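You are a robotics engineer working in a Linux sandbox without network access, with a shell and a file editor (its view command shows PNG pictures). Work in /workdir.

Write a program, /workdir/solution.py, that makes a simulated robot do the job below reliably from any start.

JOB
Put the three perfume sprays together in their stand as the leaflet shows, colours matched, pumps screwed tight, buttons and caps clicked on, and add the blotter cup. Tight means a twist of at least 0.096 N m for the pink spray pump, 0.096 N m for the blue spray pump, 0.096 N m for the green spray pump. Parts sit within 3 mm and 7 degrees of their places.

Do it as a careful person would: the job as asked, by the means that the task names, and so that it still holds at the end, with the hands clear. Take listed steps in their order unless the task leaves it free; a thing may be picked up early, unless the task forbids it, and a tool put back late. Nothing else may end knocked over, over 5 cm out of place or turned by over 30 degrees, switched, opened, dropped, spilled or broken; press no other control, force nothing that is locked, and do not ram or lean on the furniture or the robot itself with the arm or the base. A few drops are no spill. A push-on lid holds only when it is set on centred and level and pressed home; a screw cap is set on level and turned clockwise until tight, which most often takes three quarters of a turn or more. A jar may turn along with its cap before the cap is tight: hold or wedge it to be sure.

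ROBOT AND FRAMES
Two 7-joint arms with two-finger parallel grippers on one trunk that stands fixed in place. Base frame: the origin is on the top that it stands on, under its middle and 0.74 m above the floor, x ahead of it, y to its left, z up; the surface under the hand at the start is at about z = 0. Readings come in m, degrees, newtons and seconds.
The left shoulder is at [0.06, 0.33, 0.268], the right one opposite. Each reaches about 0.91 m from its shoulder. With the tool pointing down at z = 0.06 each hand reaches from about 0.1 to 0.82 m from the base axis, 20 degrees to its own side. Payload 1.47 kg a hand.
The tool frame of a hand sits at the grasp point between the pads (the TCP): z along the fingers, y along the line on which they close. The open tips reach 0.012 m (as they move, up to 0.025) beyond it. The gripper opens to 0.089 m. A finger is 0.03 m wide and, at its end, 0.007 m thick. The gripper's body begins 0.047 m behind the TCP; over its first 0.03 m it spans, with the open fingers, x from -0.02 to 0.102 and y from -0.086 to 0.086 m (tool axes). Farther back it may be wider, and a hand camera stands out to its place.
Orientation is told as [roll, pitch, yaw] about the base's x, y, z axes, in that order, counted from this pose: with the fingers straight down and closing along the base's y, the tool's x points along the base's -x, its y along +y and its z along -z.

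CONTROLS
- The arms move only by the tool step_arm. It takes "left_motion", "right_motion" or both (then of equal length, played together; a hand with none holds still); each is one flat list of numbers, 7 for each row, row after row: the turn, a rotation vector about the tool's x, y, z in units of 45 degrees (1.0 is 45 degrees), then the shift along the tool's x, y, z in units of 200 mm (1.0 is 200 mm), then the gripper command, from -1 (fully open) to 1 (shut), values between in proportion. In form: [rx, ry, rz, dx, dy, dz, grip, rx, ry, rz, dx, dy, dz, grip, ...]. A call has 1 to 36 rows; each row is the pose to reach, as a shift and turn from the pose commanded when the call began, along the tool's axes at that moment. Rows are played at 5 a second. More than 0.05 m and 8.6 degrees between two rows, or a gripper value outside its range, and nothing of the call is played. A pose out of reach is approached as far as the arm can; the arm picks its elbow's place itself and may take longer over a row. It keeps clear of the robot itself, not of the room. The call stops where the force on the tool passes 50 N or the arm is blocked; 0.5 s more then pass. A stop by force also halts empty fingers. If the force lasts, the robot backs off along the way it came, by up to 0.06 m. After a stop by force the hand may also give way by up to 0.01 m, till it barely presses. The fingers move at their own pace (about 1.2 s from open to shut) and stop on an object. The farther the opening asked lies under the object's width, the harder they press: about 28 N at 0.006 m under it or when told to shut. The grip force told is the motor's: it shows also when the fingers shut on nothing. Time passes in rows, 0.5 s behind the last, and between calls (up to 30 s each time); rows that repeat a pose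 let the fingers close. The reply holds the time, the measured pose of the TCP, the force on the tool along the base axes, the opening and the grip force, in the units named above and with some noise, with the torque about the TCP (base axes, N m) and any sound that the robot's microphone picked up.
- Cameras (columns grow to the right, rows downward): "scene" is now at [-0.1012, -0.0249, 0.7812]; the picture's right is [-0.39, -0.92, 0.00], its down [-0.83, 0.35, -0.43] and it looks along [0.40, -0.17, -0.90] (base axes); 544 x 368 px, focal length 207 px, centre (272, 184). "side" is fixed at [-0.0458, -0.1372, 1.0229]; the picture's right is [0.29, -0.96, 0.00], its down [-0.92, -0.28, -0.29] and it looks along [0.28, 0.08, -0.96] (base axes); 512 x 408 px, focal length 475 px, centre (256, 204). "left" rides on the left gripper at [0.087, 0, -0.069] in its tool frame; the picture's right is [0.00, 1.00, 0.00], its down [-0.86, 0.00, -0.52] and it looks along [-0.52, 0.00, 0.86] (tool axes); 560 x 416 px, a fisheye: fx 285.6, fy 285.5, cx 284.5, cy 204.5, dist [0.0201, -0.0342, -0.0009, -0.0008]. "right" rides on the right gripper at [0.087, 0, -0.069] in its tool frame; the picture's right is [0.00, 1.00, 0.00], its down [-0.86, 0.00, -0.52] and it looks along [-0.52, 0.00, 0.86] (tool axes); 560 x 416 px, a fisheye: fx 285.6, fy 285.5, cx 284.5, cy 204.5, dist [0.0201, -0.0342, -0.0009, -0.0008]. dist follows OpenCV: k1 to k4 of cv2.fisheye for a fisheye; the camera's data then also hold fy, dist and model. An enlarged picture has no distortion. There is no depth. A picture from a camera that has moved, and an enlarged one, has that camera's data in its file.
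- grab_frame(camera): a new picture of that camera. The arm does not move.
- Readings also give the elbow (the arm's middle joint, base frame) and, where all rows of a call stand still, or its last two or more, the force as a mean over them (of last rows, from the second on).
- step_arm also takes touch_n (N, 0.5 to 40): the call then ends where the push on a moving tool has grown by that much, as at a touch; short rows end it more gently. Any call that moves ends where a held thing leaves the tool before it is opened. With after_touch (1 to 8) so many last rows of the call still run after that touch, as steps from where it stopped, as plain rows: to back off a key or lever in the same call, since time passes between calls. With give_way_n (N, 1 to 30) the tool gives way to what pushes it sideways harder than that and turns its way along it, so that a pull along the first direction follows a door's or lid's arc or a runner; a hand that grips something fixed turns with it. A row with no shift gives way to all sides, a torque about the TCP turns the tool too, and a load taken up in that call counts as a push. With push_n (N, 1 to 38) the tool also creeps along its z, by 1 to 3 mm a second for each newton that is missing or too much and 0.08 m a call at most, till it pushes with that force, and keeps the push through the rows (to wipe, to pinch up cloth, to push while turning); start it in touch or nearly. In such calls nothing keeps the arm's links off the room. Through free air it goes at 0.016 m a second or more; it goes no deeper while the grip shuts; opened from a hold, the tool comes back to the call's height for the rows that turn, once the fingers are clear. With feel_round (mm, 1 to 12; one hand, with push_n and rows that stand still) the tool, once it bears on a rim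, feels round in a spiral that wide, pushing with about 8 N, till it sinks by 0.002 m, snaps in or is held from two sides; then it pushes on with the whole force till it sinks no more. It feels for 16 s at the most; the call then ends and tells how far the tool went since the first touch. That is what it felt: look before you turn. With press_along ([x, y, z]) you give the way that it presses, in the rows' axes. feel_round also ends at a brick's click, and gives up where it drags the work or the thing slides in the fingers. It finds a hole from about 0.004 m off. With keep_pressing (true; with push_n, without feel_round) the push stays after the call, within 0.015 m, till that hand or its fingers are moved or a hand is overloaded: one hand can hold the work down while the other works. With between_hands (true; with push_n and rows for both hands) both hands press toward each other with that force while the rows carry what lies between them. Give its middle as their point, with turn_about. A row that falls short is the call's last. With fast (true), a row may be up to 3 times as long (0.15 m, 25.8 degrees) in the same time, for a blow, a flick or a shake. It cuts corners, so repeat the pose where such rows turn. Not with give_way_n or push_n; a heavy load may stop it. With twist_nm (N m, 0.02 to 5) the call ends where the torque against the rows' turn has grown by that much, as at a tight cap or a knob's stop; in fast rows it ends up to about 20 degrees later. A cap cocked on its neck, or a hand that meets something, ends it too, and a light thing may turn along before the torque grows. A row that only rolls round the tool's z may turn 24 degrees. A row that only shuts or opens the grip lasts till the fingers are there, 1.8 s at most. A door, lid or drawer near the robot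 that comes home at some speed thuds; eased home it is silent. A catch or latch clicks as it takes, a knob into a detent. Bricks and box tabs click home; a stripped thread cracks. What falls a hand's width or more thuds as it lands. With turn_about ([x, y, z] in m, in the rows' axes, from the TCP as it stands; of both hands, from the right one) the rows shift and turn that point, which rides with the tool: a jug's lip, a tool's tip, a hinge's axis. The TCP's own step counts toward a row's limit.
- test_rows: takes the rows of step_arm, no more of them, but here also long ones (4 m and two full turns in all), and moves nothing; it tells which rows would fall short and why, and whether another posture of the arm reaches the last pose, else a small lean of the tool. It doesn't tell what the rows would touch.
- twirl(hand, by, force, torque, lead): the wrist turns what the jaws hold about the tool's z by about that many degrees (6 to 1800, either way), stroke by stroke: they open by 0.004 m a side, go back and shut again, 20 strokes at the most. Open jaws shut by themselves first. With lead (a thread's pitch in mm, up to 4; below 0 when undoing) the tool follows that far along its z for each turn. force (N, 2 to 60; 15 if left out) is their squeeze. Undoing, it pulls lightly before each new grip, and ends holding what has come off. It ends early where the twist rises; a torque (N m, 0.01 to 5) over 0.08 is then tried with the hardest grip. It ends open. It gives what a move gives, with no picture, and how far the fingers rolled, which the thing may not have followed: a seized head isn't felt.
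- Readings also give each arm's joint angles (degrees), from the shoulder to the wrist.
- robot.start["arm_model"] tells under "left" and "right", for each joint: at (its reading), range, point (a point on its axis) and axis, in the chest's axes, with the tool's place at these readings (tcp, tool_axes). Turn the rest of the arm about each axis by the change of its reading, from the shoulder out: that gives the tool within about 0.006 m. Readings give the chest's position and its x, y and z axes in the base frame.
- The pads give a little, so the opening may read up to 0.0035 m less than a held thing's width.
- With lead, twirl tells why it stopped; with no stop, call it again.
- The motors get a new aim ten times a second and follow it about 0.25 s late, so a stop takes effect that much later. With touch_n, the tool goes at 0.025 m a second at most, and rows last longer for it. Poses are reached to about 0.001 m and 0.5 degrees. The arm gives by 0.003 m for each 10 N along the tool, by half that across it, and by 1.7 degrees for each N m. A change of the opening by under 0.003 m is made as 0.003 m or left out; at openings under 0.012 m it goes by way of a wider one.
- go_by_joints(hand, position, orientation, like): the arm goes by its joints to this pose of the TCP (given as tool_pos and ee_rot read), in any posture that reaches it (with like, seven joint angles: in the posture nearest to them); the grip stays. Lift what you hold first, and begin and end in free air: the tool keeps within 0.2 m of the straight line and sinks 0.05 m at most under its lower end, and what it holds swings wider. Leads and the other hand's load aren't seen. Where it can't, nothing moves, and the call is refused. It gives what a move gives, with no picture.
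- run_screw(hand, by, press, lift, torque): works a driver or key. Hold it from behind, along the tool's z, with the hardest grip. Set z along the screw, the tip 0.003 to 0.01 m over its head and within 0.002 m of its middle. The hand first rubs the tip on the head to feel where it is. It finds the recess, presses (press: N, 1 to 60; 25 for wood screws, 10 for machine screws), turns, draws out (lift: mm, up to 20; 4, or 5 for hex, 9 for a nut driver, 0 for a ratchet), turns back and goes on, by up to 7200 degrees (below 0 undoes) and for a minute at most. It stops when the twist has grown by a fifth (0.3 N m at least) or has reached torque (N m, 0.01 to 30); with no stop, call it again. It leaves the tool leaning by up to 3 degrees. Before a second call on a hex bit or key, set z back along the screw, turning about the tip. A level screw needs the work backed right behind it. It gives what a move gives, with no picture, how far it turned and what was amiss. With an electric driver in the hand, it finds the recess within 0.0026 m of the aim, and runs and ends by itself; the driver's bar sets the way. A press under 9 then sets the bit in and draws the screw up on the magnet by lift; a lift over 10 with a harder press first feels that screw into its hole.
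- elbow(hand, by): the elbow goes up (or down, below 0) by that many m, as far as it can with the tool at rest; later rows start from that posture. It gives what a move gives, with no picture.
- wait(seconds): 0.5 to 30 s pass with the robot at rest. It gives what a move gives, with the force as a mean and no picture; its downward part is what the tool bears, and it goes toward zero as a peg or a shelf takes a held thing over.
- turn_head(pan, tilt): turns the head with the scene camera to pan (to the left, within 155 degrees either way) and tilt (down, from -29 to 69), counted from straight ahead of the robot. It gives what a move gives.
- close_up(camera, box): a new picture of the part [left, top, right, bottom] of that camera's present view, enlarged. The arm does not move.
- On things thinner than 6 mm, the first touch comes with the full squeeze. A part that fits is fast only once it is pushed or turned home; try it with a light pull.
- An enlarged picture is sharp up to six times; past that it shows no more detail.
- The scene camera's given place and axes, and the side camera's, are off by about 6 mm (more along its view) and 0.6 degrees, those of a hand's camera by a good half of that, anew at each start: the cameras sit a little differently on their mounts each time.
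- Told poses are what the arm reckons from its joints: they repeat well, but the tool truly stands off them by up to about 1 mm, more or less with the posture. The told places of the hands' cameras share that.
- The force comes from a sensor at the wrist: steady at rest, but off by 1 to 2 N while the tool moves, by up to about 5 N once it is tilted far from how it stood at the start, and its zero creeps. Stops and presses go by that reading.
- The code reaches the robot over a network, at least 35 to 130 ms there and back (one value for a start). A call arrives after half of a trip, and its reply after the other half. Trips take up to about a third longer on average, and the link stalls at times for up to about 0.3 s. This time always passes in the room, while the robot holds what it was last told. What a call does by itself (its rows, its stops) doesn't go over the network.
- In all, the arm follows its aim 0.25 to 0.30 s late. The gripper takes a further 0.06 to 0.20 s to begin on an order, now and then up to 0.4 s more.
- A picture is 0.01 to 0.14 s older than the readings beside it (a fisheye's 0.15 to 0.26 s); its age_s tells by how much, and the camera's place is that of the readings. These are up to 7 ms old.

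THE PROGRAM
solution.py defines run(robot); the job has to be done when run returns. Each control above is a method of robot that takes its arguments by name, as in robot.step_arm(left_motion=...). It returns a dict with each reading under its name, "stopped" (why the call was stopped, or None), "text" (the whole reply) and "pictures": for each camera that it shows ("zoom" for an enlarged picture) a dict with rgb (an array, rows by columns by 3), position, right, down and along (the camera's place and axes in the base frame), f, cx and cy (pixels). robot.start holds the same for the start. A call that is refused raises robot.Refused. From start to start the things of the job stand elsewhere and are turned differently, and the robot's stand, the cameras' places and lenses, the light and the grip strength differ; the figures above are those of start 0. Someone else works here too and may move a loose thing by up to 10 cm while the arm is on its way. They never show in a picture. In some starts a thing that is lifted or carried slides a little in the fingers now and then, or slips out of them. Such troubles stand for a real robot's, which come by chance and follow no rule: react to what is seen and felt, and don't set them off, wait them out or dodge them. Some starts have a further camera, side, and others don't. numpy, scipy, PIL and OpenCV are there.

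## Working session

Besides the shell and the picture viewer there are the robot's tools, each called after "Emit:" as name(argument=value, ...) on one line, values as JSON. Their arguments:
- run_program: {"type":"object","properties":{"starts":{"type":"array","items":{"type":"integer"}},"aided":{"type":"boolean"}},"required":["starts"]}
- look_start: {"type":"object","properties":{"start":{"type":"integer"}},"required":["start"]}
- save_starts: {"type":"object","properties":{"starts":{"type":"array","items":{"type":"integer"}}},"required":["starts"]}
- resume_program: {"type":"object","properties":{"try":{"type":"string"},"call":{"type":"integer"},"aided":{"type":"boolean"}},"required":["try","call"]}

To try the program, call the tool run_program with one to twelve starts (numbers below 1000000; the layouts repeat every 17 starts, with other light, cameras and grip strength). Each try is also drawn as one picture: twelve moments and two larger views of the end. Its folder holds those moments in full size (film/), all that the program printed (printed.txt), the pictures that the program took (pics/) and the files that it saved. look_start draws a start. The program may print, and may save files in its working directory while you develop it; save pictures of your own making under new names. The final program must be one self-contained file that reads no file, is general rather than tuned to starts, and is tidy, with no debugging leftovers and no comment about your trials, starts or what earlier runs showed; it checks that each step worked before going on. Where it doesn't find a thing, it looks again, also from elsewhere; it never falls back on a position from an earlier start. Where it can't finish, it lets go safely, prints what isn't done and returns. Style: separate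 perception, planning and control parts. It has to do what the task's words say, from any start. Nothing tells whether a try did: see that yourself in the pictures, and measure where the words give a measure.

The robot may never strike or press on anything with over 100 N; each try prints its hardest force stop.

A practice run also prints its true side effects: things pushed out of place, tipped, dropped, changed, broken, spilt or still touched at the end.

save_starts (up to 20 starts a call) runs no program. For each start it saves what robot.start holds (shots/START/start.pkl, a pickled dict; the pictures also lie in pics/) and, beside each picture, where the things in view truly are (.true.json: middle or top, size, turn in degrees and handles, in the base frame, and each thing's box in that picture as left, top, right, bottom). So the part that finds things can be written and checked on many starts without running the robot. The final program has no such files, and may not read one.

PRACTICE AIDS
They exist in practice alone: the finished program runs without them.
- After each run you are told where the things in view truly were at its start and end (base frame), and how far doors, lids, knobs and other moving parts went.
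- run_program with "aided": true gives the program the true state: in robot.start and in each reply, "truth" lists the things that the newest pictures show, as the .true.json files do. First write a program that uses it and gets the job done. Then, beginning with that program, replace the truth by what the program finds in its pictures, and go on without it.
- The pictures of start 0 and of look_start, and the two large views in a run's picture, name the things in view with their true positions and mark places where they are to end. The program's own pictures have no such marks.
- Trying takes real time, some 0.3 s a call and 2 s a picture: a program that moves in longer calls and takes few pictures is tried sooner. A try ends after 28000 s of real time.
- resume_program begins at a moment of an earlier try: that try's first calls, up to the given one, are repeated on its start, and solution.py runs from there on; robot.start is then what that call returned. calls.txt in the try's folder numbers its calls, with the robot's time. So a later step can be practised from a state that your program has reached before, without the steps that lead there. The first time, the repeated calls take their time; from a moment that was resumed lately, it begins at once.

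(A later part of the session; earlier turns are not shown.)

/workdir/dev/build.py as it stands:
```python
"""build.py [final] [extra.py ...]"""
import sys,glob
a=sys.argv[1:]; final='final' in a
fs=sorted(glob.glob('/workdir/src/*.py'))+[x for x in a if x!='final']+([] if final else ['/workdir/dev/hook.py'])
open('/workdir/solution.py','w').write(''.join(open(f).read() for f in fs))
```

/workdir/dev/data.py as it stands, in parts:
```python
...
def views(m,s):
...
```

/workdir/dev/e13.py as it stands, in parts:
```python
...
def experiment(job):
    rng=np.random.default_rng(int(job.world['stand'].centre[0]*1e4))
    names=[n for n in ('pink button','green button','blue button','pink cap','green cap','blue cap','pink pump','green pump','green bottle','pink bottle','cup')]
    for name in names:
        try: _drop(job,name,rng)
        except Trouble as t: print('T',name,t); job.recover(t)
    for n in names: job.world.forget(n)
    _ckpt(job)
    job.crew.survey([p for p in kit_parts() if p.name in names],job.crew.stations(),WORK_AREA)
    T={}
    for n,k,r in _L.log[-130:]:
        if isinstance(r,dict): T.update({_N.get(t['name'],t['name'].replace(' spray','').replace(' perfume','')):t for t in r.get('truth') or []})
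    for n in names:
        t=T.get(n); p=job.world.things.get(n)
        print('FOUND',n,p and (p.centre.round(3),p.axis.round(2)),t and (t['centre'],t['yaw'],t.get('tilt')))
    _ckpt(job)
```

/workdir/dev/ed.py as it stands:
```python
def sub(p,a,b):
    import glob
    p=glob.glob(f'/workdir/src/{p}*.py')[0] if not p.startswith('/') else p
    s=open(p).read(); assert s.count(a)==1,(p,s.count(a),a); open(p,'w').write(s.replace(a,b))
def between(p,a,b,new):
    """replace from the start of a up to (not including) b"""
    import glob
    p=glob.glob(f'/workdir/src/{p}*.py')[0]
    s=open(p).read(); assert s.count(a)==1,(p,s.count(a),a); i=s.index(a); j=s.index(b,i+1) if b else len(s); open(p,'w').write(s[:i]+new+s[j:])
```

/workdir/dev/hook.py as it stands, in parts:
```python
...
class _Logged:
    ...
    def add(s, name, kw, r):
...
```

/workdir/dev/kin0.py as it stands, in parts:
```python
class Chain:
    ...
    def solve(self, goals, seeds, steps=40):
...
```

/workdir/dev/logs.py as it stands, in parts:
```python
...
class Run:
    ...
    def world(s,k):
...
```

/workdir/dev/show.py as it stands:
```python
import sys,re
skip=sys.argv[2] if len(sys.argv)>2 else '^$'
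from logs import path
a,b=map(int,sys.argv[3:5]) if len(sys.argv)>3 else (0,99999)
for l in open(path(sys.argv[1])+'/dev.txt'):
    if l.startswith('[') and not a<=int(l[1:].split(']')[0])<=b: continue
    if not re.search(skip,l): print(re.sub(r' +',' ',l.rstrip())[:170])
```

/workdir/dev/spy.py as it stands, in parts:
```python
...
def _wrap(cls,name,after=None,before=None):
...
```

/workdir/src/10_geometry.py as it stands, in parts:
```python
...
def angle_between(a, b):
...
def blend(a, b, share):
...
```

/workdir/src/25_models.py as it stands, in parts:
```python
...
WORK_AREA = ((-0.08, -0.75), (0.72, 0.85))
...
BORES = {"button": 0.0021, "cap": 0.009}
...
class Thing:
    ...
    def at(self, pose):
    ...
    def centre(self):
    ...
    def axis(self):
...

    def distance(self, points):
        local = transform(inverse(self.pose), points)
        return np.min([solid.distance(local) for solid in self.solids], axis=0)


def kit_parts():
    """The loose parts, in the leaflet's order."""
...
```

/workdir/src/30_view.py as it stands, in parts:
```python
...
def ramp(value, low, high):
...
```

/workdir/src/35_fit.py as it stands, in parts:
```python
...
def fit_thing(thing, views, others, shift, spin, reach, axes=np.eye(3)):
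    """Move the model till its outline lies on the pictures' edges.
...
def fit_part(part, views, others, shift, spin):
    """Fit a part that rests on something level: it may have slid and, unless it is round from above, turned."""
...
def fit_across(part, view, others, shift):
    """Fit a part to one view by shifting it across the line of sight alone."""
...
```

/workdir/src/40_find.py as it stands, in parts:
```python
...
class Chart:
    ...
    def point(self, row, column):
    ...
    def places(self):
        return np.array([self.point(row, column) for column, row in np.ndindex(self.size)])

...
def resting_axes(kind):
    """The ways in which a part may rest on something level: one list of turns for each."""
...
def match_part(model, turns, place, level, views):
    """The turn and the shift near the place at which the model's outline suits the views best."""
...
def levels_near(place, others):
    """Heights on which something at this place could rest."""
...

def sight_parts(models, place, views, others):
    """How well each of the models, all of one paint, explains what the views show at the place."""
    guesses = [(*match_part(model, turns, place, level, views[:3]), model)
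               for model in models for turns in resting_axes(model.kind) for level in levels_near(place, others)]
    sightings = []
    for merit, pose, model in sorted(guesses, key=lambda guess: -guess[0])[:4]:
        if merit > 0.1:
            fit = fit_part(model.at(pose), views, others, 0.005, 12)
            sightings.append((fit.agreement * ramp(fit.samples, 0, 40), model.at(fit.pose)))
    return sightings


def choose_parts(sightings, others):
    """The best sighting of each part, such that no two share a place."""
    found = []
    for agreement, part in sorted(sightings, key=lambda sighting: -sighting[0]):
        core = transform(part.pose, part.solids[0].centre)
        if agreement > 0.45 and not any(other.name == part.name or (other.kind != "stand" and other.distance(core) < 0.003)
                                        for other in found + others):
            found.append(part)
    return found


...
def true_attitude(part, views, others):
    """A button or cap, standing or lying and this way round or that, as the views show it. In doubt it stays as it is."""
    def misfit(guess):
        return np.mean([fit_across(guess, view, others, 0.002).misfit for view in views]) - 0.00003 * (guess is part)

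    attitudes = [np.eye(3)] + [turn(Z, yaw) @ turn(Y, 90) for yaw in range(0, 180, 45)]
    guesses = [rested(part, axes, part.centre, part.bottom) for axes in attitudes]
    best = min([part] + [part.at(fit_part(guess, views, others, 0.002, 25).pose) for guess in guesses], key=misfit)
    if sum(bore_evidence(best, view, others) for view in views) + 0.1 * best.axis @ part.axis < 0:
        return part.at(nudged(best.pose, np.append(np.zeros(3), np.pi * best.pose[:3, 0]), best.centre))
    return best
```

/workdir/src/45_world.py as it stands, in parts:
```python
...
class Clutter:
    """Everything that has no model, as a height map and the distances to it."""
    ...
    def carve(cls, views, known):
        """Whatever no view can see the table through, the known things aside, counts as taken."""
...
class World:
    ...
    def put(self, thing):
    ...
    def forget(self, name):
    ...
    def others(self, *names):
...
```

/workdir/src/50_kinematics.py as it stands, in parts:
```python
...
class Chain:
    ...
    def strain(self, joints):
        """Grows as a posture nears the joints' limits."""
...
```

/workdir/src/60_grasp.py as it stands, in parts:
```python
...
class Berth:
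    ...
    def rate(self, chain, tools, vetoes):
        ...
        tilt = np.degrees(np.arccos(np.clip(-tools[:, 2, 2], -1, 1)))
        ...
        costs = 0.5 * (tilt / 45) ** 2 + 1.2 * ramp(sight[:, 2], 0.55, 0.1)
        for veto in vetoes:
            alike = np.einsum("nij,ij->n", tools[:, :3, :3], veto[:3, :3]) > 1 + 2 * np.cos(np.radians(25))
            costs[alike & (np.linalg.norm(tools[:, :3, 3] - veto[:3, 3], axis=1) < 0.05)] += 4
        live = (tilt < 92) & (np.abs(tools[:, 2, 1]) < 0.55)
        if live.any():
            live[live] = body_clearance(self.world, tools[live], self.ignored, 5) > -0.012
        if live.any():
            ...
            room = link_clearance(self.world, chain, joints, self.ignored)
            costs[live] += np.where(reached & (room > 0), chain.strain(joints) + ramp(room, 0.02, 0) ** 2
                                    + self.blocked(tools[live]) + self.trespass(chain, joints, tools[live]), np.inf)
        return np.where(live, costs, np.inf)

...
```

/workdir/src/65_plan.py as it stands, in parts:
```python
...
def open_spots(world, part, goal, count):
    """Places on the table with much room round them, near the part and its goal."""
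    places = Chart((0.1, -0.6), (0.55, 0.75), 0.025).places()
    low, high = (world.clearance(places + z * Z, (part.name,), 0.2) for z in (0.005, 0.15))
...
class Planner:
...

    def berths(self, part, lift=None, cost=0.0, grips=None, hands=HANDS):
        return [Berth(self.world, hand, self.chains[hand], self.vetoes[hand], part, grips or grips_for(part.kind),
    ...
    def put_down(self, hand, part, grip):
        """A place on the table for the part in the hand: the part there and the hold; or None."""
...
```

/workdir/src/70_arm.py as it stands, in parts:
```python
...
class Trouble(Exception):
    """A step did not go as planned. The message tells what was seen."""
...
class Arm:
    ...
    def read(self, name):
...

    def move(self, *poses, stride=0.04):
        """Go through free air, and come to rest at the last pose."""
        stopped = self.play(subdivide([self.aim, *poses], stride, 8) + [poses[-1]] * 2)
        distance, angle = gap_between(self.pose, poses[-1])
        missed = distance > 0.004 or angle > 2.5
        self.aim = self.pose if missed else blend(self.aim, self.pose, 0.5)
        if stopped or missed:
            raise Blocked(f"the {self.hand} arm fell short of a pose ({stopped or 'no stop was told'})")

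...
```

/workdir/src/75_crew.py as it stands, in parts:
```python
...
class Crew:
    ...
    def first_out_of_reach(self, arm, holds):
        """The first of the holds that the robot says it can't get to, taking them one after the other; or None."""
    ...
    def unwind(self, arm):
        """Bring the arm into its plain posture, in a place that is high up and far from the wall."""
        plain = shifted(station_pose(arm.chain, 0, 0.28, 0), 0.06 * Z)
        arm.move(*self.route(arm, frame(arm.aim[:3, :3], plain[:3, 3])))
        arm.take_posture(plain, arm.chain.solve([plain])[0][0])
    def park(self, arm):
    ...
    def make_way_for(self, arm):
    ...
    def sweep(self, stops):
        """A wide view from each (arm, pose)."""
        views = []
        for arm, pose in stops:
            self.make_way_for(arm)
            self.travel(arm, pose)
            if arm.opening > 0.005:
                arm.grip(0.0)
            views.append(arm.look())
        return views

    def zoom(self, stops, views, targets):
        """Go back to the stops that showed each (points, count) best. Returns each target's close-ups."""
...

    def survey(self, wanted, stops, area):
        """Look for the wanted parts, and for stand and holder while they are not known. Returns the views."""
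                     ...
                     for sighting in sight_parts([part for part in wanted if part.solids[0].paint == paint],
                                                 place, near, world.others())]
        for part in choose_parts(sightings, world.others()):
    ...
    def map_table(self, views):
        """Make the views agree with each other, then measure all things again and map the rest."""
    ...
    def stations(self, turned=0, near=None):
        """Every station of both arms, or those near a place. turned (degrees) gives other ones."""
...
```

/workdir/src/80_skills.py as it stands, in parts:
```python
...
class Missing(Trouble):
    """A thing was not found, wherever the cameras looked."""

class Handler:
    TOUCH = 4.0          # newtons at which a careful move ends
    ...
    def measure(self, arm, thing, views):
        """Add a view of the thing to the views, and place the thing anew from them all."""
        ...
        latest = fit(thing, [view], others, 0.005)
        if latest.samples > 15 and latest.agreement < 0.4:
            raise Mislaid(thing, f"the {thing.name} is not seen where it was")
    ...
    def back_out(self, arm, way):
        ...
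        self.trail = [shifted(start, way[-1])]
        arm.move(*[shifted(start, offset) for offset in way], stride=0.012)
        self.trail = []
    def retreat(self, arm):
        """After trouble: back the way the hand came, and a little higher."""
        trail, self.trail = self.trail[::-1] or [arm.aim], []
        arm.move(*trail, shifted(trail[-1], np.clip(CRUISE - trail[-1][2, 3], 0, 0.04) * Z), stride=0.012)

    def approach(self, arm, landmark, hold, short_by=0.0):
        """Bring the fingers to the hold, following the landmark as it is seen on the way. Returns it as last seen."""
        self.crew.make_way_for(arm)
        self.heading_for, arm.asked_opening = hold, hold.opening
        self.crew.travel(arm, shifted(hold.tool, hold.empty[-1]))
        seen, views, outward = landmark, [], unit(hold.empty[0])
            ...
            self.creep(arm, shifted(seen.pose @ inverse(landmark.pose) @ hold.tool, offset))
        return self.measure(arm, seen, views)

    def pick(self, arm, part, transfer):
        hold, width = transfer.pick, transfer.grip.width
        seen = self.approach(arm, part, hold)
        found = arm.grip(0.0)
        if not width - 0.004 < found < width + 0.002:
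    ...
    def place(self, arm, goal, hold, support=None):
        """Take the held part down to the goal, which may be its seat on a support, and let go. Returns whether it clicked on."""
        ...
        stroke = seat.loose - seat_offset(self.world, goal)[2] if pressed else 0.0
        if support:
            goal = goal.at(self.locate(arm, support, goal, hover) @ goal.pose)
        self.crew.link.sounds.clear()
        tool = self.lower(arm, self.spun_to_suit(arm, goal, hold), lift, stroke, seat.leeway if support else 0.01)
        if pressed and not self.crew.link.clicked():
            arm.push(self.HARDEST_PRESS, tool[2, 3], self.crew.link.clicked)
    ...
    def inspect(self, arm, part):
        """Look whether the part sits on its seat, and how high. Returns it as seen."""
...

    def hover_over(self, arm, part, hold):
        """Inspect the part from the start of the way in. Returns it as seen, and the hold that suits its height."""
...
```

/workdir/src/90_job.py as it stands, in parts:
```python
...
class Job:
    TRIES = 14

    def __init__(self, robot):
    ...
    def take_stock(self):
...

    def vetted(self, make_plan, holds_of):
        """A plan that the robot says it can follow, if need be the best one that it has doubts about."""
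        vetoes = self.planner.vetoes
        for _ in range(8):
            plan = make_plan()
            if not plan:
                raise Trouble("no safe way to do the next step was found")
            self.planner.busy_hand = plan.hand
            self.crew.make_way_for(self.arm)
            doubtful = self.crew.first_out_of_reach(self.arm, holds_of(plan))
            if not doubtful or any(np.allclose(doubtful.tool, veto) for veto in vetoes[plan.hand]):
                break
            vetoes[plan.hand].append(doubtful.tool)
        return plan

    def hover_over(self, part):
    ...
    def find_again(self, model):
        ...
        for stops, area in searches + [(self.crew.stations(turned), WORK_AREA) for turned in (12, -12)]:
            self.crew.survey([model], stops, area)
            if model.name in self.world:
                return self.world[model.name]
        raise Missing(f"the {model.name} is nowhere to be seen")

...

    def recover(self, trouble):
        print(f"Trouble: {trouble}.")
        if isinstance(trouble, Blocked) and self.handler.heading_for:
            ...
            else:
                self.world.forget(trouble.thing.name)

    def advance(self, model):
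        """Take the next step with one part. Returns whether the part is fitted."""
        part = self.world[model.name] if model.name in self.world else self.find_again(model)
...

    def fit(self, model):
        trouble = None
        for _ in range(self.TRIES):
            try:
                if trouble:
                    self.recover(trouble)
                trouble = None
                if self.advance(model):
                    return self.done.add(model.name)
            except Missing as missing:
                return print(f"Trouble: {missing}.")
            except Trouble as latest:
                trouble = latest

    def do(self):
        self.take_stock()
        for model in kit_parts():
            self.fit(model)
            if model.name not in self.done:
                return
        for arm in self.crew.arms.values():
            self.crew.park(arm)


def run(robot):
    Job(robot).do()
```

```bash
cd /workdir && export PYTHONPATH=dev:$PYTHONPATH OMP_NUM_THREADS=1 && python3 - <<'E'
from ed import *
between('60','        for veto in vetoes:','        live = (tilt','''        for veto in vetoes:
            angle = np.degrees(np.arccos(np.clip((np.einsum("nij,ij->n", tools[:, :3, :3], veto[:3, :3]) - 1) / 2, -1, 1)))
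            alike = np.linalg.norm(tools[:, :3, 3] - veto[:3, 3], axis=1) < 0.04
            costs[alike] += np.where(angle < 7, np.inf, 1.2 * ramp(angle, 40, 10))[alike]
''')
sub('60','live = (tilt < 92) & (','live = np.isfinite(costs) & (tilt < 92) & (')
sub('40','''        return np.array([self.point(row, column) for column, row in np.ndindex(self.size)])''',
'''        """Every cell's point, by row and column."""
        x, y = (self.low[k] + self.cell * np.arange(self.size[k]) for k in (0, 1))
        return np.stack(np.meshgrid(x, y, 0), -1)[:, :, 0]''')
sub('65','0.025).places()','0.025).places().reshape(-1, 3)')
sub('45','''    def distance(self, points):
        cells''','''    def cleared_round(self, part, views, known):
        """The map, less what newer views show to be free round a part."""
        near = np.linalg.norm((self.CHART.places() - part.centre)[..., :2], axis=-1) < part.radius + 0.04
        return Clutter(np.where(near, np.minimum(self.heights, self.carve(views, known).heights), self.heights))

    def distance(self, points):
        cells''')
between('40','def sight_parts(','def choose_parts','''def sight_parts(models, place, views, others, propped):
    """How well each of the models, all of one paint, explains what the views show at the place.

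    propped allows for a part that doesn't rest level.
    """
    guesses = [(*match_part(model, turns, place, level, views[:3]), model)
               for model in models for turns in resting_axes(model.kind) for level in levels_near(place, others)]
    sightings = []
    for merit, pose, model in sorted(guesses, key=lambda guess: -guess[0])[:4]:
        if merit > 0.1:
            fit = fit_part(model.at(pose), views, others, 0.005, 12)
            sightings.append((fit.agreement * ramp(fit.samples, 0, 40), model.at(fit.pose), views))
            if propped and fit.agreement < 0.8:
                fit = fit_thing(model.at(fit.pose), views, others, 0.006, 20, 0.009)
                sightings.append(((fit.agreement - 0.2) * ramp(fit.samples, 0, 40), model.at(fit.pose), views))
    return sightings


''')
sub('40','for agreement, part in sorted(sightings','for agreement, part, views in sorted(sightings')
sub('40','            found.append(part)\n','            found.append(true_attitude(part, views, others))\n')
sub('40','''    """A button or cap, standing or lying and this way round or that, as the views show it. In doubt it stays as it is."""
    def misfit(guess):
        return np.mean([fit_across(guess, view, others, 0.002).misfit for view in views]) - 0.00003 * (guess is part)

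''','''    """A button or cap, standing or lying and this way round or that, as the views show it. In doubt it stays as it is."""
    def misfit(guess):
        return np.mean([fit_across(guess, view, others, 0.002).misfit for view in views]) - 0.00005 * (guess is part)

    if part.kind not in BORES:
        return part
''')
sub('75','def survey(self, wanted, stops, area):','def survey(self, wanted, stops, area, propped=False):')
sub('75','place, near, world.others())]','place, near, world.others(), propped)]')
sub('80','if latest.samples > 15 and','if latest.samples > (60 if thing.kind == "stand" else 15) and')
sub('80','''it is seen on the way. Returns it as last seen."""''','''it is seen on the way.

        Returns the landmark as last seen, and the views of it.
        """''')
sub('80','''        return self.measure(arm, seen, views)

    def pick''','''        return self.measure(arm, seen, views), views

    def pick''')
sub('80','''        seen = self.approach(arm, part, hold)
''','''        seen, views = self.approach(arm, part, hold)
        turned = true_attitude(seen, views, self.world.others(part.name))
        if angle_between(turned.axis, seen.axis) > 20:
            self.world.put(turned)
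            raise Trouble(f"the {part.name} lies another way round than it seemed to")
''')
between('90','    def vetted(','    def hover_over','''    def vetted(self, make_plan, holds_of):
        """The best plan that the robot says it can follow."""
        for _ in range(self.PLANS):
            plan = make_plan()
            if not plan:
                break
            self.planner.busy_hand = plan.hand
            self.crew.make_way_for(self.arm)
            doubtful = self.crew.first_out_of_reach(self.arm, holds_of(plan))
            if not doubtful:
                return plan
            self.planner.vetoes[plan.hand].append(doubtful.tool)
        raise Stuck("no safe way to do the next step was found")

''')
sub('90','''        if support:
            self.handler.inspect(self.arm, self.world[part.name])
''','''        if support:
            self.handler.inspect(self.arm, self.world[part.name])
        elif part.kind == "button":
            self.world.forget(part.name)
''')
sub('90','''            self.crew.survey([model], stops, area)
            if model.name in self.world:
                return self.world[model.name]
''','''            views = self.crew.survey([model], stops, area, propped=True)
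            if model.name in self.world:
                self.world.clutter = self.world.clutter.cleared_round(self.world[model.name], views, self.world.others())
                return self.world[model.name]
''')
sub('90','''                self.world.forget(trouble.thing.name)
''','''                self.world.forget(trouble.thing.name)
        if isinstance(trouble, Stuck):
            self.start_afresh(model)
''')
sub('90','''    def recover(self, trouble):
''','''    def start_afresh(self, model):
        """Forget what the arms could not reach and where the part was, and put the arm in its plain posture."""
        self.planner.forgive()
        self.world.forget(model.name)
        self.crew.unwind(self.arm)

    def recover(self, trouble, model):
''')
sub('65','''    def berths(self''','''    def forgive(self):
        for vetoes in self.vetoes.values():
            vetoes.clear()

    def berths(self''')
sub('80','''class Handler:''','''class Stuck(Trouble):
    """No way to go on was found."""


class Handler:''')
between('90','    def fit(self, model):',None,'''    def fit(self, model):
        """Take step after step with one part, and set right what goes wrong."""
        trouble = None
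        for _ in range(self.TRIES):
            try:
                if trouble:
                    self.recover(trouble, model)
                trouble = None
                if self.advance(model):
                    self.done.add(model.name)
                    return
            except Missing:
                raise
            except Trouble as latest:
                trouble = latest
        raise Stuck(f"the {model.name} could not be fitted: {trouble}")

    def do(self):
        self.take_stock()
        for model in kit_parts():
            if model.name not in self.done:
                self.planner.forgive()
                self.fit(model)

    def leave(self):
        """Set down what is still held, and take both hands clear."""
        with contextlib.suppress(Trouble):
            self.handler.retreat(self.arm)
        with contextlib.suppress(Trouble):
            if self.crew.held:
                self.put_down()
        for arm in self.crew.arms.values():
            with contextlib.suppress(Trouble):
                self.crew.park(arm)


def run(robot):
    job = Job(robot)
    try:
        job.do()
    except Trouble as trouble:
        print(f"Stopped: {trouble}.")
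    finally:
        job.leave()
        undone = [part.name for part in kit_parts() if part.name not in job.done]
        print("Not done: " + ", ".join(undone) if undone else "All parts are fitted.")
''')
sub('90','''    TRIES = 14
''','''    TRIES = 16     # steps with one part before it is given up
    PLANS = 30     # plans for one step that the robot may turn down
''')
between('90','        views = []\n        for turned in (0','    def vetted','''        views = []
        for turned in (0, 12, -12):
            missing = [part for part in kit_parts() if part.name not in self.world]
            if missing or not self.world.pockets:
                views += self.crew.survey(missing, self.crew.stations(turned), WORK_AREA)
        if not self.world.pockets:
            raise Missing("the stand with its coloured strips is nowhere to be seen")
        self.crew.map_table(views)

''')
s=open('dev/e12.py').read()
E
sed -i 's/job.recover(t)/job.recover(t,Thing("cup"))/' dev/e12.py dev/e13.py
python3 dev/build.py && (timeout 500 python3 dev/t25.py 024_start26 024_start26 320 button:lie 5 > dev/o1.txt 2>&1 &
timeout 500 python3 dev/t25.py 024_start26 024_start26 320 button:down 3 > dev/o2.txt 2>&1; wait); cat dev/o1.txt dev/o2.txt
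```

```text
button:lie [ 0.48 -0.25] h-176: NONE 38s
button:lie [ 0.24 -0.05] h-18: || l 5.1 L-90 g0.6 c0.4 t0 > c0.0 t0 a90 30s || r 3.5 L90 g1.7 c0.3 t0 > c1.6 t60 a30 9s || l 2.0 L15 g1.3 c0.3 t15 > c0.4 t15 a0 2s
button:lie [0.28 0.03] h-62: || r 5.9 L-90 g1.1 c0.6 t0 > c0.2 t0 a90 40s || l 3.9 L90 g1.7 c0.1 t0 > c2.1 t60 a30 12s || l 2.0 L15 g1.3 c0.4 t15 > c0.4 t15 a0 2s
button:lie [0.41 0.03] h10: || l 5.2 L90 g0.4 c0.7 t0 > c0.0 t0 a90 31s || r 3.5 L90 g1.7 c0.3 t0 > c1.6 t60 a30 10s || l 2.0 L15 g1.3 c0.3 t15 > c0.5 t15 a0 2s
button:lie [ 0.42 -0.14] h119: || r 3.5 L90 g1.7 c0.2 t0 > c1.6 t60 a30 10s || l 2.0 L15 g1.3 c0.3 t15 > c0.4 t15 a0 1s
button:down [ 0.48 -0.25] h-176: NONE 37s
button:down [ 0.24 -0.05] h-18: || r 9.0 L180 g1.8 c0.6 t0 > c2.7 t60 a120 33s || l 6.2 L90 g1.1 c1.0 t30 > c0.0 t0 a90 29s || r 3.5 L90 g1.7 c0.2 t0 > c1.6 t60 a30 9s || l 2.0 L15 g1.3 c0.3 t15 > c0.4 t15 a0 2s
button:down [0.28 0.03] h-62: || r 8.7 L180 g1.8 c0.2 t0 > c2.7 t60 a120 41s || l 6.2 L90 g1.1 c1.0 t30 > c0.0 t0 a90 40s || r 3.5 L90 g1.7 c0.2 t0 > c1.6 t60 a30 11s || l 2.0 L15 g1.3 c0.3 t15 > c0.4 t15 a0 1s
```

```bash
cd /workdir && export PYTHONPATH=dev:$PYTHONPATH OMP_NUM_THREADS=1 && tail -1 runs/034_start22/calls.txt | cut -c1-100;  tail -1 runs/033_start26/calls.txt | cut -c1-100; sed -i 's/^_wrap(Crew,.first_out_of_reach.*/_wrap(Crew,"first_out_of_reach",lambda r,s,arm,h: r and print("  VETO",[x is r for x in h],_L.log[-1][2]["text"].split("(")[-1][:70]))/' dev/spy.py && cat >> dev/spy.py <<'E'
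_wrap(Crew,'unwind',None,lambda s,arm: print('  UNWIND',arm.hand,_L.log[-1][2]['text'][:120]))
def _fa(r,s,m):
    t=[t for n,k,x in _L.log[-60:] if isinstance(x,dict) for t in x.get('truth') or [] if t['name'].replace(' spray','').replace(' perfume','').replace('blotter ','')==m.name]
    print('REFOUND',m.name,r.centre.round(3),r.axis.round(2),t and (t[-1]['centre'],t[-1].get('tilt')))
_wrap(Job,'find_again',_fa)
E
cat > dev/e15.py <<'E'

def experiment(job):
    try: job.do()
    except Trouble as t: print('Stopped',t)
    finally: job.leave(); print('done',sorted(job.done))
E
python3 dev/resume.py 024_start22 034_start22 380 dev/e15.py
```

```text
725 936.0 s close_up
708 897.5 s close_up
```

Emit:
resume_program(try="034_start22", call=725, aided=true)

```text
start 22: the program ran to its end; ended at 1157 s after 119 calls; force stops 0; side effects: none; picture: runs/036_start22/film.png
truly, at the start (base frame, m): marble perfume stand middle [0.318, 0.014, 0.014], turned -85.0 degrees; pink perfume bottle middle [0.21, 0.151, 0.031], turned 45.0 degrees; blue perfume bottle middle [0.272, 0.245, 0.031], turned -176.0 degrees; green perfume bottle middle [0.079, 0.068, 0.031], turned 154.0 degrees; blotter cup middle [0.403, -0.268, 0.042], turned -107.0 degrees; pink spray pump middle [0.168, 0.053, 0.012], turned 162.0 degrees; pink spray button middle [0.14, -0.234, 0.007], turned -39.0 degrees; pink spray cap middle [0.449, 0.078, 0.014], turned 166.0 degrees; blue spray pump middle [0.334, -0.325, 0.012], turned -168.0 degrees; blue spray button middle [0.465, -0.009, 0.007], turned -153.0 degrees; blue spray cap middle [0.22, 0.253, 0.014], turned -154.0 degrees; green spray pump middle [0.211, -0.069, 0.012], turned 65.0 degrees; green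 spray button middle [0.254, 0.366, 0.007], turned 133.0 degrees; green spray cap middle [0.466, 0.299, 0.014], turned -142.0 degrees; pump holder middle [0.32, -0.19, 0.025], turned -90.0 degrees; perfume spray leaflet middle [0.605, -0.042, 0.133], turned -90.0 degrees
truly, at the end (base frame, m): marble perfume stand middle [0.318, 0.014, 0.014], turned -85.0 degrees; pink perfume bottle middle [0.309, 0.107, 0.043], turned -85.0 degrees; blue perfume bottle middle [0.315, 0.044, 0.043], turned -83.0 degrees; green perfume bottle middle [0.203, -0.048, 0.031], turned 56.0 degrees; blotter cup middle [0.446, -0.278, 0.017], turned -35.0 degrees; pink spray pump middle [0.127, 0.122, 0.012], turned -146.0 degrees; pink spray button middle [0.161, -0.327, 0.007], turned -38.0 degrees; pink spray cap middle [0.384, 0.339, 0.012], turned -83.0 degrees; blue spray pump middle [0.315, 0.044, 0.062], turned 46.0 degrees; blue spray cap middle [0.311, 0.222, 0.012], turned -157.0 degrees; green spray pump middle [0.36, 0.306, 0.012], turned -121.0 degrees; green spray button middle [0.343, 0.403, 0.006], turned 132.0 degrees; green spray cap middle [0.641, 0.502, 0.012], turned -102.0 degrees; stepped side middle [0.215, 0.725, 0.083], turned -90.0 degrees; stepped side middle [0.215, 0.77, 0.083], turned -90.0 degrees; tester stand sign middle [0.215, 0.68, 0.039], turned -180.0 degrees
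```

```bash
cd /workdir && python3 dev/show.py 036 'meas|feel|hold w[0-9.]* +truth' | cut -c1-150 | head -150
```

```text
[0] PLAN pink bottle right 1.2 lean-15 w24 u3 v1 to[0.31 0.106 0.012] | c1.0 tilt15 cam95 o38 e1 l1 | c0.2 tilt15 cam95 o38 e1 l1 t 934.6
[5] Trouble: the pink bottle is not seen where it was.
[44] REFOUND pink bottle [ 0.123 -0.076 0.018] [-0.05 1. -0. ] ([0.122, -0.076, 0.018], 90)
[44] PLAN pink bottle right 6.3 lean75 w24 u-7 v2 to[0.25 0.45 0. ] | c1.7 tilt15 cam93 o38 e1 l1 | c3.7 tilt75 cam120 o38 e1 l1 t None
[46] VETO [False, True] row 18: the arm would meet the other arm; short by 0.014 m and 3.0 deg
[46] PLAN pink bottle right 5.2 lean90 w24 u-10 v10 to[0.177 0.163 0.018] | c1.0 tilt0 cam93 o38 e1 l1 | c0.2 tilt0 cam-30 o38 e1 l1 t None
[69] PLAN pink bottle right 6.6 lean-45 w24 u4 v-4 to[0.31 0.106 0.012] | c2.1 tilt45 cam150 o38 e1 l1 | c3.3 tilt45 cam95 o38 e1 l1 t 1086.0
[91] AIM error [-0.3,-0.8]
[98] push 10.0 2.0 over floor -0.1
[100] Trouble: the right arm fell short of a pose (no stop was told).
[101] Trouble: the right arm fell short of a pose (no stop was told).
[102] Trouble: the right arm fell short of a pose (no stop was told).
[103] Trouble: the right arm fell short of a pose (no stop was told).
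[104] Trouble: the right arm fell short of a pose (no stop was told).
[105] Trouble: the right arm fell short of a pose (no stop was told).
[106] Trouble: the right arm fell short of a pose (no stop was told).
[107] Trouble: the right arm fell short of a pose (no stop was told).
[108] Trouble: the right arm fell short of a pose (no stop was told).
[109] Trouble: the right arm fell short of a pose (no stop was told).
[110] Trouble: the right arm fell short of a pose (no stop was told).
[111] Trouble: the right arm fell short of a pose (no stop was told).
[112] Trouble: the right arm fell short of a pose (no stop was told).
[113] Stopped the pink bottle could not be fitted: the right arm fell short of a pose (no stop was told)
[115] UNWIND right right hand would fall short: row 1, 2 (row 1: the arm is stretched; short by 0.086 m and 0.0 degrees; another posture of
[119] done ['blue bottle', 'blue pump']
[119] real s 261 cpu 91 MB 360 {'test_rows': 38, 'step_arm': 114, 'close_up': 18, 'go_by_joints': 2}
```

```bash
cd /workdir && export PYTHONPATH=dev:$PYTHONPATH OMP_NUM_THREADS=1 && cat dev/calls.py; python3 dev/calls.py 036_start22 84 104; python3 - <<'E'
from logs import *
L=read('036_start22')
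for k in (70,71,85,86,91,99,100,101):
    n,kw,r=L[k]; print(k,n,r.get('right_tool_pos'),r.get('right_ee_rot'),r.get('right_joint angles'),r['text'][:300] if n=='test_rows' else [l for l in r['text'].splitlines() if 'short' in l or 'reach' in l])
E
```

```text
import pickle,sys,numpy as np
from logs import read
L=read(sys.argv[1]); a,b=int(sys.argv[2]),int(sys.argv[3])
for k in range(len(L))[a:b or None]:
    n,kw,r=L[k]
    if n=='close_up': print(k,n); continue
    h='left' if 'left_motion' in kw or kw.get('hand')=='left' else 'right'
    if isinstance(r,str): print(k,n,r); continue
    o={x:v for x,v in kw.items() if 'motion' not in x}
    if h+'_tool_pos' not in r: print(k,n,h,r['text'][:300]); continue
    print(k,n,h,len(kw.get(h+'_motion',[]))//7,o or '',r['t'],r[h+'_tool_pos'],r[h+'_ee_rot'],'J',np.round(r[h+'_joint angles']).astype(int).tolist(),'F',r[h+'_ft_force'],'w',r[h+'_grip_width'],r['stopped'] or '',*[l for l in r['text'].splitlines() if l.startswith(('heard','note'))])
    if len(sys.argv)>4: print(r['text'].splitlines()[0][:400])
84 close_up
85 test_rows right every row is in reach
86 step_arm right 20  1112.3 [0.3076, 0.1239, 0.1262] [-0.1, -44.9, -84.7] J [81, 54, -20, 60, -6, 108, -32] F [0.0, 0.1, 0.3] w 0.0239 
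87 step_arm right 3  1113.5 [0.3076, 0.124, 0.1261] [-0.3, -44.9, -84.6] J [81, 54, -20, 60, -6, 108, -32] F [0.0, 0.1, 0.3] w 0.0239 
88 close_up
89 step_arm right 4  1115.2 [0.3085, 0.1236, 0.0852] [-0.1, -45.2, -84.6] J [81, 57, -19, 61, -6, 103, -30] F [0.1, 0.3, 0.4] w 0.0239 
90 close_up
91 close_up
92 step_arm right 3  1116.8 [0.3087, 0.1235, 0.0804] [0.6, -44.6, -85.1] J [81, 56, -19, 63, -6, 102, -30] F [0.1, 0.2, 0.3] w 0.0239 
93 step_arm right 9 {'touch_n': 3.0} 1118.7 [0.3086, 0.1239, 0.0684] [0.3, -44.7, -85.0] J [81, 58, -19, 63, -6, 101, -30] F [-0.4, 0.1, 0.0] w 0.0239 stopped in row 6 (right hand): the force on the tool changed by as much as was asked; the commanded pose now lies on the row's line, as far along as the tool got
94 step_arm right 2  1119.8 [0.3085, 0.1238, 0.0682] [0.3, -44.8, -85.0] J [81, 58, -19, 63, -6, 101, -30] F [-0.3, -0.2, -0.1] w 0.0239 
95 step_arm right 3  1121.0 [0.3085, 0.124, 0.0656] [0.3, -44.8, -85.0] J [81, 58, -19, 63, -6, 101, -30] F [0.0, 0.1, 0.0] w 0.0239 
96 step_arm right 3  1122.2 [0.3086, 0.1241, 0.0635] [0.3, -44.7, -85.0] J [81, 58, -19, 63, -6, 101, -29] F [-0.1, 0.2, 0.4] w 0.0239 
97 step_arm right 3  1123.5 [0.3087, 0.1243, 0.061] [0.0, -44.8, -84.8] J [80, 58, -18, 62, -5, 101, -30] F [-2.3, -0.7, 2.1] w 0.0239 
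98 step_arm right 5  1125.2 [0.3087, 0.1244, 0.061] [0.0, -44.8, -84.8] J [80, 58, -18, 62, -5, 101, -30] F [-1.5, -0.6, 3.6] w 0.0239 
99 step_arm right 2  1126.6 [0.3089, 0.1245, 0.0607] [0.0, -44.8, -84.8] J [80, 58, -18, 62, -5, 101, -30] F [0.0, 0.2, 0.7] w 0.0373 
100 step_arm right 7  1128.3 [0.3054, 0.1628, 0.0986] [0.0, -44.8, -84.8] J [76, 73, -18, 27, -4, 120, -31] F [-0.3, -0.1, 0.5] w 0.0373 
101 step_arm right 7  1129.1 [0.305, 0.1627, 0.1008] [0.0, -44.9, -84.9] J [76, 75, -18, 25, -4, 122, -31] F [-0.1, 0.0, 0.4] w 0.0373 
102 step_arm right 7  1130.8 [0.3042, 0.1603, 0.1302] [0.1, -44.8, -84.8] J [76, 73, -20, 24, -4, 124, -33] F [0.1, 0.3, 0.4] w 0.0373 
103 step_arm right 7  1132.2 [0.3031, 0.1585, 0.1499] [0.1, -44.7, -84.3] J [78, 69, -22, 27, -2, 124, -34] F [0.0, 0.2, 0.3] w 0.0373 
70 test_rows None None None every row is in reach
71 test_rows None None None every row is in reach
85 test_rows None None None every row is in reach
86 step_arm [0.3076, 0.1239, 0.1262] [-0.1, -44.9, -84.7] [81.3, 53.9, -20.2, 59.8, -6.1, 107.5, -31.8] []
91 close_up None None None []
99 step_arm [0.3089, 0.1245, 0.0607] [0.0, -44.8, -84.8] [80.4, 58.5, -18.4, 62.1, -5.4, 100.7, -29.5] []
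100 step_arm [0.3054, 0.1628, 0.0986] [0.0, -44.8, -84.8] [76.3, 73.4, -17.7, 27.4, -4.5, 120.0, -31.2] ['right hand out of reach, approached as far as the arm can: row 5 (row 5: the arm is stretched; short by 0.006 m and 0.0 degrees)']
101 step_arm [0.305, 0.1627, 0.1008] [0.0, -44.9, -84.9] [75.9, 74.7, -17.9, 24.6, -4.4, 121.5, -31.4] ['right hand out of reach, approached as far as the arm can: row 1 (row 1: the arm is stretched; short by 0.005 m and 0.0 degrees)']
```

```bash
cd /workdir && export PYTHONPATH=dev:$PYTHONPATH OMP_NUM_THREADS=1 && python3 - <<'E'
from ed import *
sub('70','''    def move(self, *poses, stride=0.04):
        """Go through free air, and come to rest at the last pose."""''','''    def move(self, *poses, stride=0.04, slack=0.004):
        """Go through free air, and come to rest at the last pose, or within the slack of it."""''')
sub('70','''        self.aim = self.pose if missed else blend(self.aim, self.pose, 0.5)
        if stopped or missed:
''','''        self.aim = self.pose if missed else blend(self.aim, self.pose, 0.5)
        if stopped or distance > slack or angle > 625 * slack:
''')
sub('70','''        missed = distance > 0.004 or angle > 2.5
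        self.aim = self.pose if missed else blend(self.aim, self.pose, 0.5)
''','''        self.aim = blend(self.aim, self.pose, 1.0 if distance > 0.004 or angle > 2.5 else 0.5)
''')
sub('80','for offset in way], stride=0.012)','for offset in way], stride=0.012, slack=0.02)')
sub('80','0, 0.04) * Z), stride=0.012)','0, 0.04) * Z), stride=0.012, slack=0.08)')
sub('75','plain[:3, 3])))','plain[:3, 3])), slack=0.08)')
sub('60','''            costs[live] += np.where(reached & (room > 0), chain.strain(joints) + ramp(room, 0.02, 0) ** 2
''','''            backed_off = tools[live]
            backed_off[:, :3, 3] += 0.04 * Z - 0.05 * backed_off[:, :3, 2]
            costs[live] += 1.5 * ~chain.solve(backed_off, joints, 8)[1]
            costs[live] += np.where(reached & (room > 0), chain.strain(joints) + ramp(room, 0.02, 0) ** 2
''')
E
python3 dev/resume.py 024_start22 034_start22 380 dev/e15.py
```

```text
(no output)
```

Emit:
resume_program(try="034_start22", call=725, aided=true)

```text
start 22: the program ran to its end; ended at 4794 s after 2504 calls; force stops 0; side effects: none; picture: runs/037_start22/film.png
truly, at the start (base frame, m): marble perfume stand middle [0.318, 0.014, 0.014], turned -85.0 degrees; pink perfume bottle middle [0.21, 0.151, 0.031], turned 45.0 degrees; blue perfume bottle middle [0.272, 0.245, 0.031], turned -176.0 degrees; green perfume bottle middle [0.079, 0.068, 0.031], turned 154.0 degrees; blotter cup middle [0.403, -0.268, 0.042], turned -107.0 degrees; pink spray pump middle [0.168, 0.053, 0.012], turned 162.0 degrees; pink spray button middle [0.14, -0.234, 0.007], turned -39.0 degrees; pink spray cap middle [0.449, 0.078, 0.014], turned 166.0 degrees; blue spray pump middle [0.334, -0.325, 0.012], turned -168.0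 degrees; blue spray button middle [0.465, -0.009, 0.007], turned -153.0 degrees; blue spray cap middle [0.22, 0.253, 0.014], turned -154.0 degrees; green spray pump middle [0.211, -0.069, 0.012], turned 65.0 degrees; green spray button middle [0.254, 0.366, 0.007], turned 133.0 degrees; green spray cap middle [0.466, 0.299, 0.014], turned -142.0 degrees; pump holder middle [0.32, -0.19, 0.025], turned -90.0 degrees; perfume spray leaflet middle [0.605, -0.042, 0.133], turned -90.0 degrees
truly, at the end (base frame, m): marble perfume stand middle [0.318, 0.014, 0.014], turned -85.0 degrees; pink perfume bottle middle [0.309, 0.106, 0.043], turned -83.0 degrees; blue perfume bottle middle [0.315, 0.044, 0.043], turned -83.0 degrees; green perfume bottle middle [0.32, -0.017, 0.043], turned 97.0 degrees; blotter cup middle [0.446, -0.278, 0.017], turned -35.0 degrees; pink spray pump middle [0.309, 0.106, 0.062], turned -17.0 degrees; pink spray cap middle [0.384, 0.339, 0.012], turned -83.0 degrees; blue spray pump middle [0.315, 0.044, 0.062], turned 46.0 degrees; blue spray button middle [0.42, 0.326, 0.006], turned -54.0 degrees; blue spray cap middle [0.324, 0.221, 0.012], turned -167.0 degrees; green spray pump middle [0.32, -0.017, 0.062], turned -59.0 degrees; green spray button middle [0.343, 0.403, 0.006], turned 132.0 degrees; green spray cap middle [0.641, 0.502, 0.012], turned -102.0 degrees; stepped side middle [0.215, 0.725, 0.083], turned -90.0 degrees; stepped side middle [0.215, 0.77, 0.083], turned -90.0 degrees; tester stand sign middle [0.215, 0.68, 0.039], turned -180.0 degrees
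```

```bash
cd /workdir && python3 dev/show.py 037 'meas|feel|hold w[0-9.]* +truth' | cut -c1-150 | head -150
```

```text
[0] PLAN pink bottle right 1.2 lean-15 w24 u3 v1 to[0.31 0.106 0.012] | c1.0 tilt15 cam95 o38 e1 l1 | c0.2 tilt15 cam95 o38 e1 l1 t 934.6
[5] Trouble: the pink bottle is not seen where it was.
[44] REFOUND pink bottle [ 0.123 -0.076 0.018] [-0.05 1. -0. ] ([0.122, -0.076, 0.018], 90)
[44] PLAN pink bottle right 6.3 lean75 w24 u-7 v2 to[0.25 0.45 0. ] | c1.7 tilt15 cam93 o38 e1 l1 | c3.7 tilt75 cam120 o38 e1 l1 t None
[46] VETO [False, True] row 18: the arm would meet the other arm; short by 0.014 m and 3.0 deg
[46] PLAN pink bottle right 5.2 lean90 w24 u-10 v10 to[0.177 0.163 0.018] | c1.0 tilt0 cam93 o38 e1 l1 | c0.2 tilt0 cam-30 o38 e1 l1 t None
[63] hold w23.9 CHANGED [-0.8,-0.0,-8.3] 1.9 truth-belief [-0.6,0.1,0.4] tilt 88 vs 88
[68] PLAN pink bottle right 4.8 lean-45 w24 u4 v2 to[0.5 0.325 0. ] | c2.0 tilt45 cam150 o38 e1 l1 | c2.6 tilt45 cam-150 o38 e1 l1 t 1085.5
[87] hold w23.9 CHANGED [-5.6,-0.0,-2.1] 0.4 truth-belief [0.8,0.6,0.7] tilt 0 vs 1
[87] AIM error [-273.2,93.6]
[91] PLAN pink bottle left 0.6 lean0 w24 u0 v3 to[0.31 0.106 0.012] | c0.2 tilt0 cam30 o38 e1 l1 | c0.4 tilt0 cam-85 o38 e1 l1 t 1136.4
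[116] AIM error [0.7,1.0]
[121] insp pink bottle 0.83 0.84 0.85 [0.0,0.0,0.0] err [0.9,0.1,-0.5]
[121] PLAN green bottle left 0.1 lean0 w24 u0 v3 to[ 0.321 -0.017 0.012] | c0.0 tilt0 cam-126 o38 e1 l1 | c0.0 tilt0 cam-85 o38 e1 l1 t None
[140] AIM error [0.6,0.5]
[147] insp green bottle 0.82 0.85 0.86 [0.0,0.0,0.0] err [1.3,0.6,-0.5]
[147] PLAN pink pump right 7.1 lean60 w24 u-0 v3 to[0.31 0.106 0.074] | c1.7 tilt30 cam-58 o38 e1 l1 | c4.2 tilt60 cam80 o38 e1 l1 t None
[158] Trouble: the pink pump is 15 mm and 2 degrees off where it was.
[159] PLAN pink pump right 6.7 lean60 w24 u-0 v3 to[0.31 0.106 0.074] | c1.5 tilt30 cam-56 o38 e1 l1 | c4.0 tilt60 cam80 o38 e1 l1 t 1254.6
[179] AIM error [0.5,-0.7]
[184] insp pink pump 0.96 0.95 0.89 [0.0,0.0,5.5] err [0.9,0.1,-1.1]
[184] VISIT pink pump right c0.2 tilt0 cam65 o38 e1 l1
[189] insp pink pump 0.96 0.99 0.98 [0.0,0.0,6.0] err [0.9,0.1,-0.6]
[197] twirl False t: 1378.4
[198] twirl True t: 1399.9
[201] insp pink pump 0.98 0.96 0.90 [0.0,0.0,-0.0] err [0.9,0.1,-0.6]
[201] PLAN green pump right 0.3 lean-90 w24 u0 v10 to[0.303 0.255 0.012] | c0.2 tilt0 cam-61 o38 e1 l1 | c0.1 tilt0 cam60 o38 e1 l1 t None
[207] Trouble: the green pump is not seen where it was.
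[249] REFOUND green pump [0.36 0.306 0.012] [-0.86 0.51 -0. ] ([0.36, 0.306, 0.012], 90)
[249] PLAN green pump right 1.3 lean-90 w24 u0 v5 to[0.303 0.255 0.012] | c0.8 tilt15 cam-31 o30 e1 l1 | c0.1 tilt0 cam60 o38 e1 l1 t None
[278] push 10.0 11.1 over floor 14.5
[289] push 10.0 11.1 over floor 14.6
[300] push 10.0 11.2 over floor 14.9
[311] push 10.0 11.1 over floor 14.8
[322] push 10.0 10.7 over floor 14.9
[332] push 10.0 10.0 over floor 14.7
[343] push 10.0 11.2 over floor 14.8
[356] push 10.0 11.1 over floor 14.8
[366] push 10.0 10.0 over floor 14.8
[378] push 10.0 11.8 over floor 14.5
[389] push 10.0 10.9 over floor 14.7
[390] Trouble: the green pump does not go down into its place.
[409] push 10.0 10.4 over floor 0.9
[411] PLAN green pump right 6.6 lean-60 w24 u0 v3 to[ 0.321 -0.017 0.074] | c0.5 tilt30 cam120 o38 e1 l1 | c4.9 tilt60 cam155 o38 e1 l1 t 1717.6
[419] Trouble: the right hand touched something on its way in.
[420] PLAN green pump right 6.8 lean60 w24 u-0 v3 to[ 0.321 -0.017 0.074] | c1.6 tilt30 cam-60 o38 e1 l1 | c4.0 tilt60 cam110 o38 e1 l1 t 1730.5
[442] AIM error [-0.5,-0.3]
[447] insp green pump 0.87 0.89 0.89 [0.0,0.0,4.0] err [1.3,0.6,-2.6]
[447] VISIT green pump right c0.2 tilt0 cam50 o38 e1 l1
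[452] insp green pump 0.93 0.98 0.97 [0.0,0.0,7.0] err [1.3,0.6,0.4]
[460] twirl False t: 1851.5
[461] twirl True t: 1873.0
[464] insp green pump 0.96 0.95 0.86 [0.0,0.0,-0.0] err [1.3,-0.4,-0.6]
[464] PLAN pink button left 8.8 lean-30 w13 u12 v3 to[0.31 0.106 0.085] | c5.5 tilt30 cam15 o27 e1 l3 | c1.5 tilt30 cam-40 o27 e1 l1 t None
[469] VETO [True, False] row 22: the arm is stretched; short by 0.024 m and 1.0 degrees; anothe
[469] PLAN pink button left 9.6 lean-30 w13 u12 v3 to[0.31 0.106 0.085] | c6.4 tilt30 cam0 o27 e1 l3 | c1.4 tilt30 cam-40 o27 e1 l1 t None
[470] VETO [True, False] row 21: the arm is stretched; short by 0.01 m and 1.0 degrees; another
[470] PLAN pink button left 10.6 lean60 w13 u-12 v3 to[0.31 0.106 0.085] | c6.1 tilt60 cam-165 o27 e1 l3 | c2.7 tilt60 cam35 o27 e1 l1 t None
[473] UNWIND left left hand would fall short: row 20 (row 20: the arm is stretched; short by 0.011 m and 2.0 degrees; another posture of t
[485] hold w12.8 CHANGED [1.6,-0.0,0.7] 14.4 truth-belief [-2.1,0.6,-0.2] tilt 0 vs 14
[489] Trouble: the part slipped out of the left hand.
[624] REFOUND pink button [ 0.117 -0.261 0.006] [0.99 0.16 0. ] ([0.117, -0.262, 0.006], 89)
[624] Trouble: no safe way to do the next step was found.
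[625] UNWIND left t: 2135.0
left_tool_pos: [0.332, 0.6513, 0.3607]
left_ee_rot: [0.1, 0.2, -130.2]
left_ft_force: [-0.1, 0.0, -0.1]
left_m
[759] REFOUND pink button [ 0.117 -0.261 0.006] [0.99 0.17 0. ] ([0.117, -0.262, 0.006], 89)
[759] Trouble: no safe way to do the next step was found.
[760] UNWIND left t: 2325.6
left_tool_pos: [0.3319, 0.6518, 0.3596]
left_ee_rot: [0.0, 0.0, -130.1]
left_ft_force: [-0.1, 0.5, -0.1]
left_
[892] REFOUND pink button [ 0.117 -0.261 0.006] [0.98 0.18 0. ] ([0.117, -0.262, 0.006], 89)
[892] Trouble: no safe way to do the next step was found.
[893] UNWIND left t: 2511.8
left_tool_pos: [0.3308, 0.6511, 0.3612]
left_ee_rot: [-0.1, 0.2, -130.3]
left_ft_force: [0.0, 0.4, -0.3]
left_
[1025] REFOUND pink button [ 0.117 -0.261 0.006] [0.98 0.19 0. ] ([0.117, -0.262, 0.006], 89)
[1025] Trouble: no safe way to do the next step was found.
[1026] UNWIND left t: 2699.8
left_tool_pos: [0.3309, 0.6517, 0.3617]
left_ee_rot: [0.1, 0.2, -130.1]
left_ft_force: [0.1, 0.3, -0.1]
left_m
[1160] REFOUND pink button [ 0.117 -0.262 0.006] [0.99 0.17 0. ] ([0.117, -0.262, 0.006], 89)
[1160] Trouble: no safe way to do the next step was found.
[1161] UNWIND left t: 2891.3
left_tool_pos: [0.3305, 0.6518, 0.3601]
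left_ee_rot: [0.0, 0.2, -130.0]
left_ft_force: [-0.2, 0.5, -0.2]
left_
[1293] REFOUND pink button [ 0.117 -0.262 0.006] [0.98 0.18 0. ] ([0.117, -0.262, 0.006], 89)
[1293] Trouble: no safe way to do the next step was found.
[1294] UNWIND left t: 3078.3
left_tool_pos: [0.3299, 0.6514, 0.3615]
left_ee_rot: [0.1, 0.2, -130.0]
left_ft_force: [-0.4, 0.5, -0.2]
left_
[1426] REFOUND pink button [ 0.117 -0.261 0.007] [0.98 0.18 0. ] ([0.117, -0.262, 0.006], 89)
[1426] Trouble: no safe way to do the next step was found.
[1427] UNWIND left t: 3266.6
left_tool_pos: [0.3306, 0.6514, 0.3603]
left_ee_rot: [-0.1, 0.1, -130.3]
left_ft_force: [0.0, 0.1, 0.0]
left_m
[1559] REFOUND pink button [ 0.117 -0.261 0.006] [0.99 0.16 0. ] ([0.117, -0.262, 0.006], 89)
[1559] Trouble: no safe way to do the next step was found.
[1560] UNWIND left t: 3454.6
left_tool_pos: [0.3306, 0.6515, 0.3616]
left_ee_rot: [-0.1, 0.3, -130.0]
left_ft_force: [-0.3, 0.6, -0.3]
left
[1694] REFOUND pink button [ 0.117 -0.262 0.006] [0.99 0.17 0. ] ([0.117, -0.262, 0.006], 89)
[1694] Trouble: no safe way to do the next step was found.
[1695] UNWIND left t: 3645.6
left_tool_pos: [0.3296, 0.6516, 0.3608]
left_ee_rot: [0.2, 0.1, -130.1]
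left_ft_force: [-0.3, 0.6, 0.0]
left_m
[1827] REFOUND pink button [ 0.117 -0.261 0.006] [0.98 0.19 0. ] ([0.117, -0.262, 0.006], 89)
[1827] Trouble: no safe way to do the next step was found.
[1828] UNWIND left t: 3833.4
left_tool_pos: [0.3311, 0.6516, 0.361]
left_ee_rot: [0.0, 0.2, -130.0]
left_ft_force: [-0.1, 0.9, 0.1]
left_me
[1962] REFOUND pink button [ 0.117 -0.261 0.006] [0.99 0.17 0. ] ([0.117, -0.262, 0.006], 89)
[1962] Trouble: no safe way to do the next step was found.
[1963] UNWIND left t: 4024.6
left_tool_pos: [0.3304, 0.6514, 0.3618]
left_ee_rot: [0.0, 0.1, -130.1]
left_ft_force: [-0.4, 0.4, 0.1]
left_m
[2095] REFOUND pink button [ 0.117 -0.261 0.006] [0.99 0.16 0. ] ([0.117, -0.262, 0.006], 89)
[2095] Trouble: no safe way to do the next step was found.
[2096] UNWIND left t: 4212.2
left_tool_pos: [0.3304, 0.6519, 0.3604]
left_ee_rot: [-0.2, 0.1, -130.2]
left_ft_force: [-0.3, 0.3, 0.3]
left_
[2230] REFOUND pink button [ 0.117 -0.262 0.006] [0.99 0.16 0. ] ([0.117, -0.262, 0.006], 89)
[2230] Trouble: no safe way to do the next step was found.
[2231] UNWIND left t: 4403.8
left_tool_pos: [0.3303, 0.6514, 0.36]
left_ee_rot: [-0.2, 0.0, -130.2]
```

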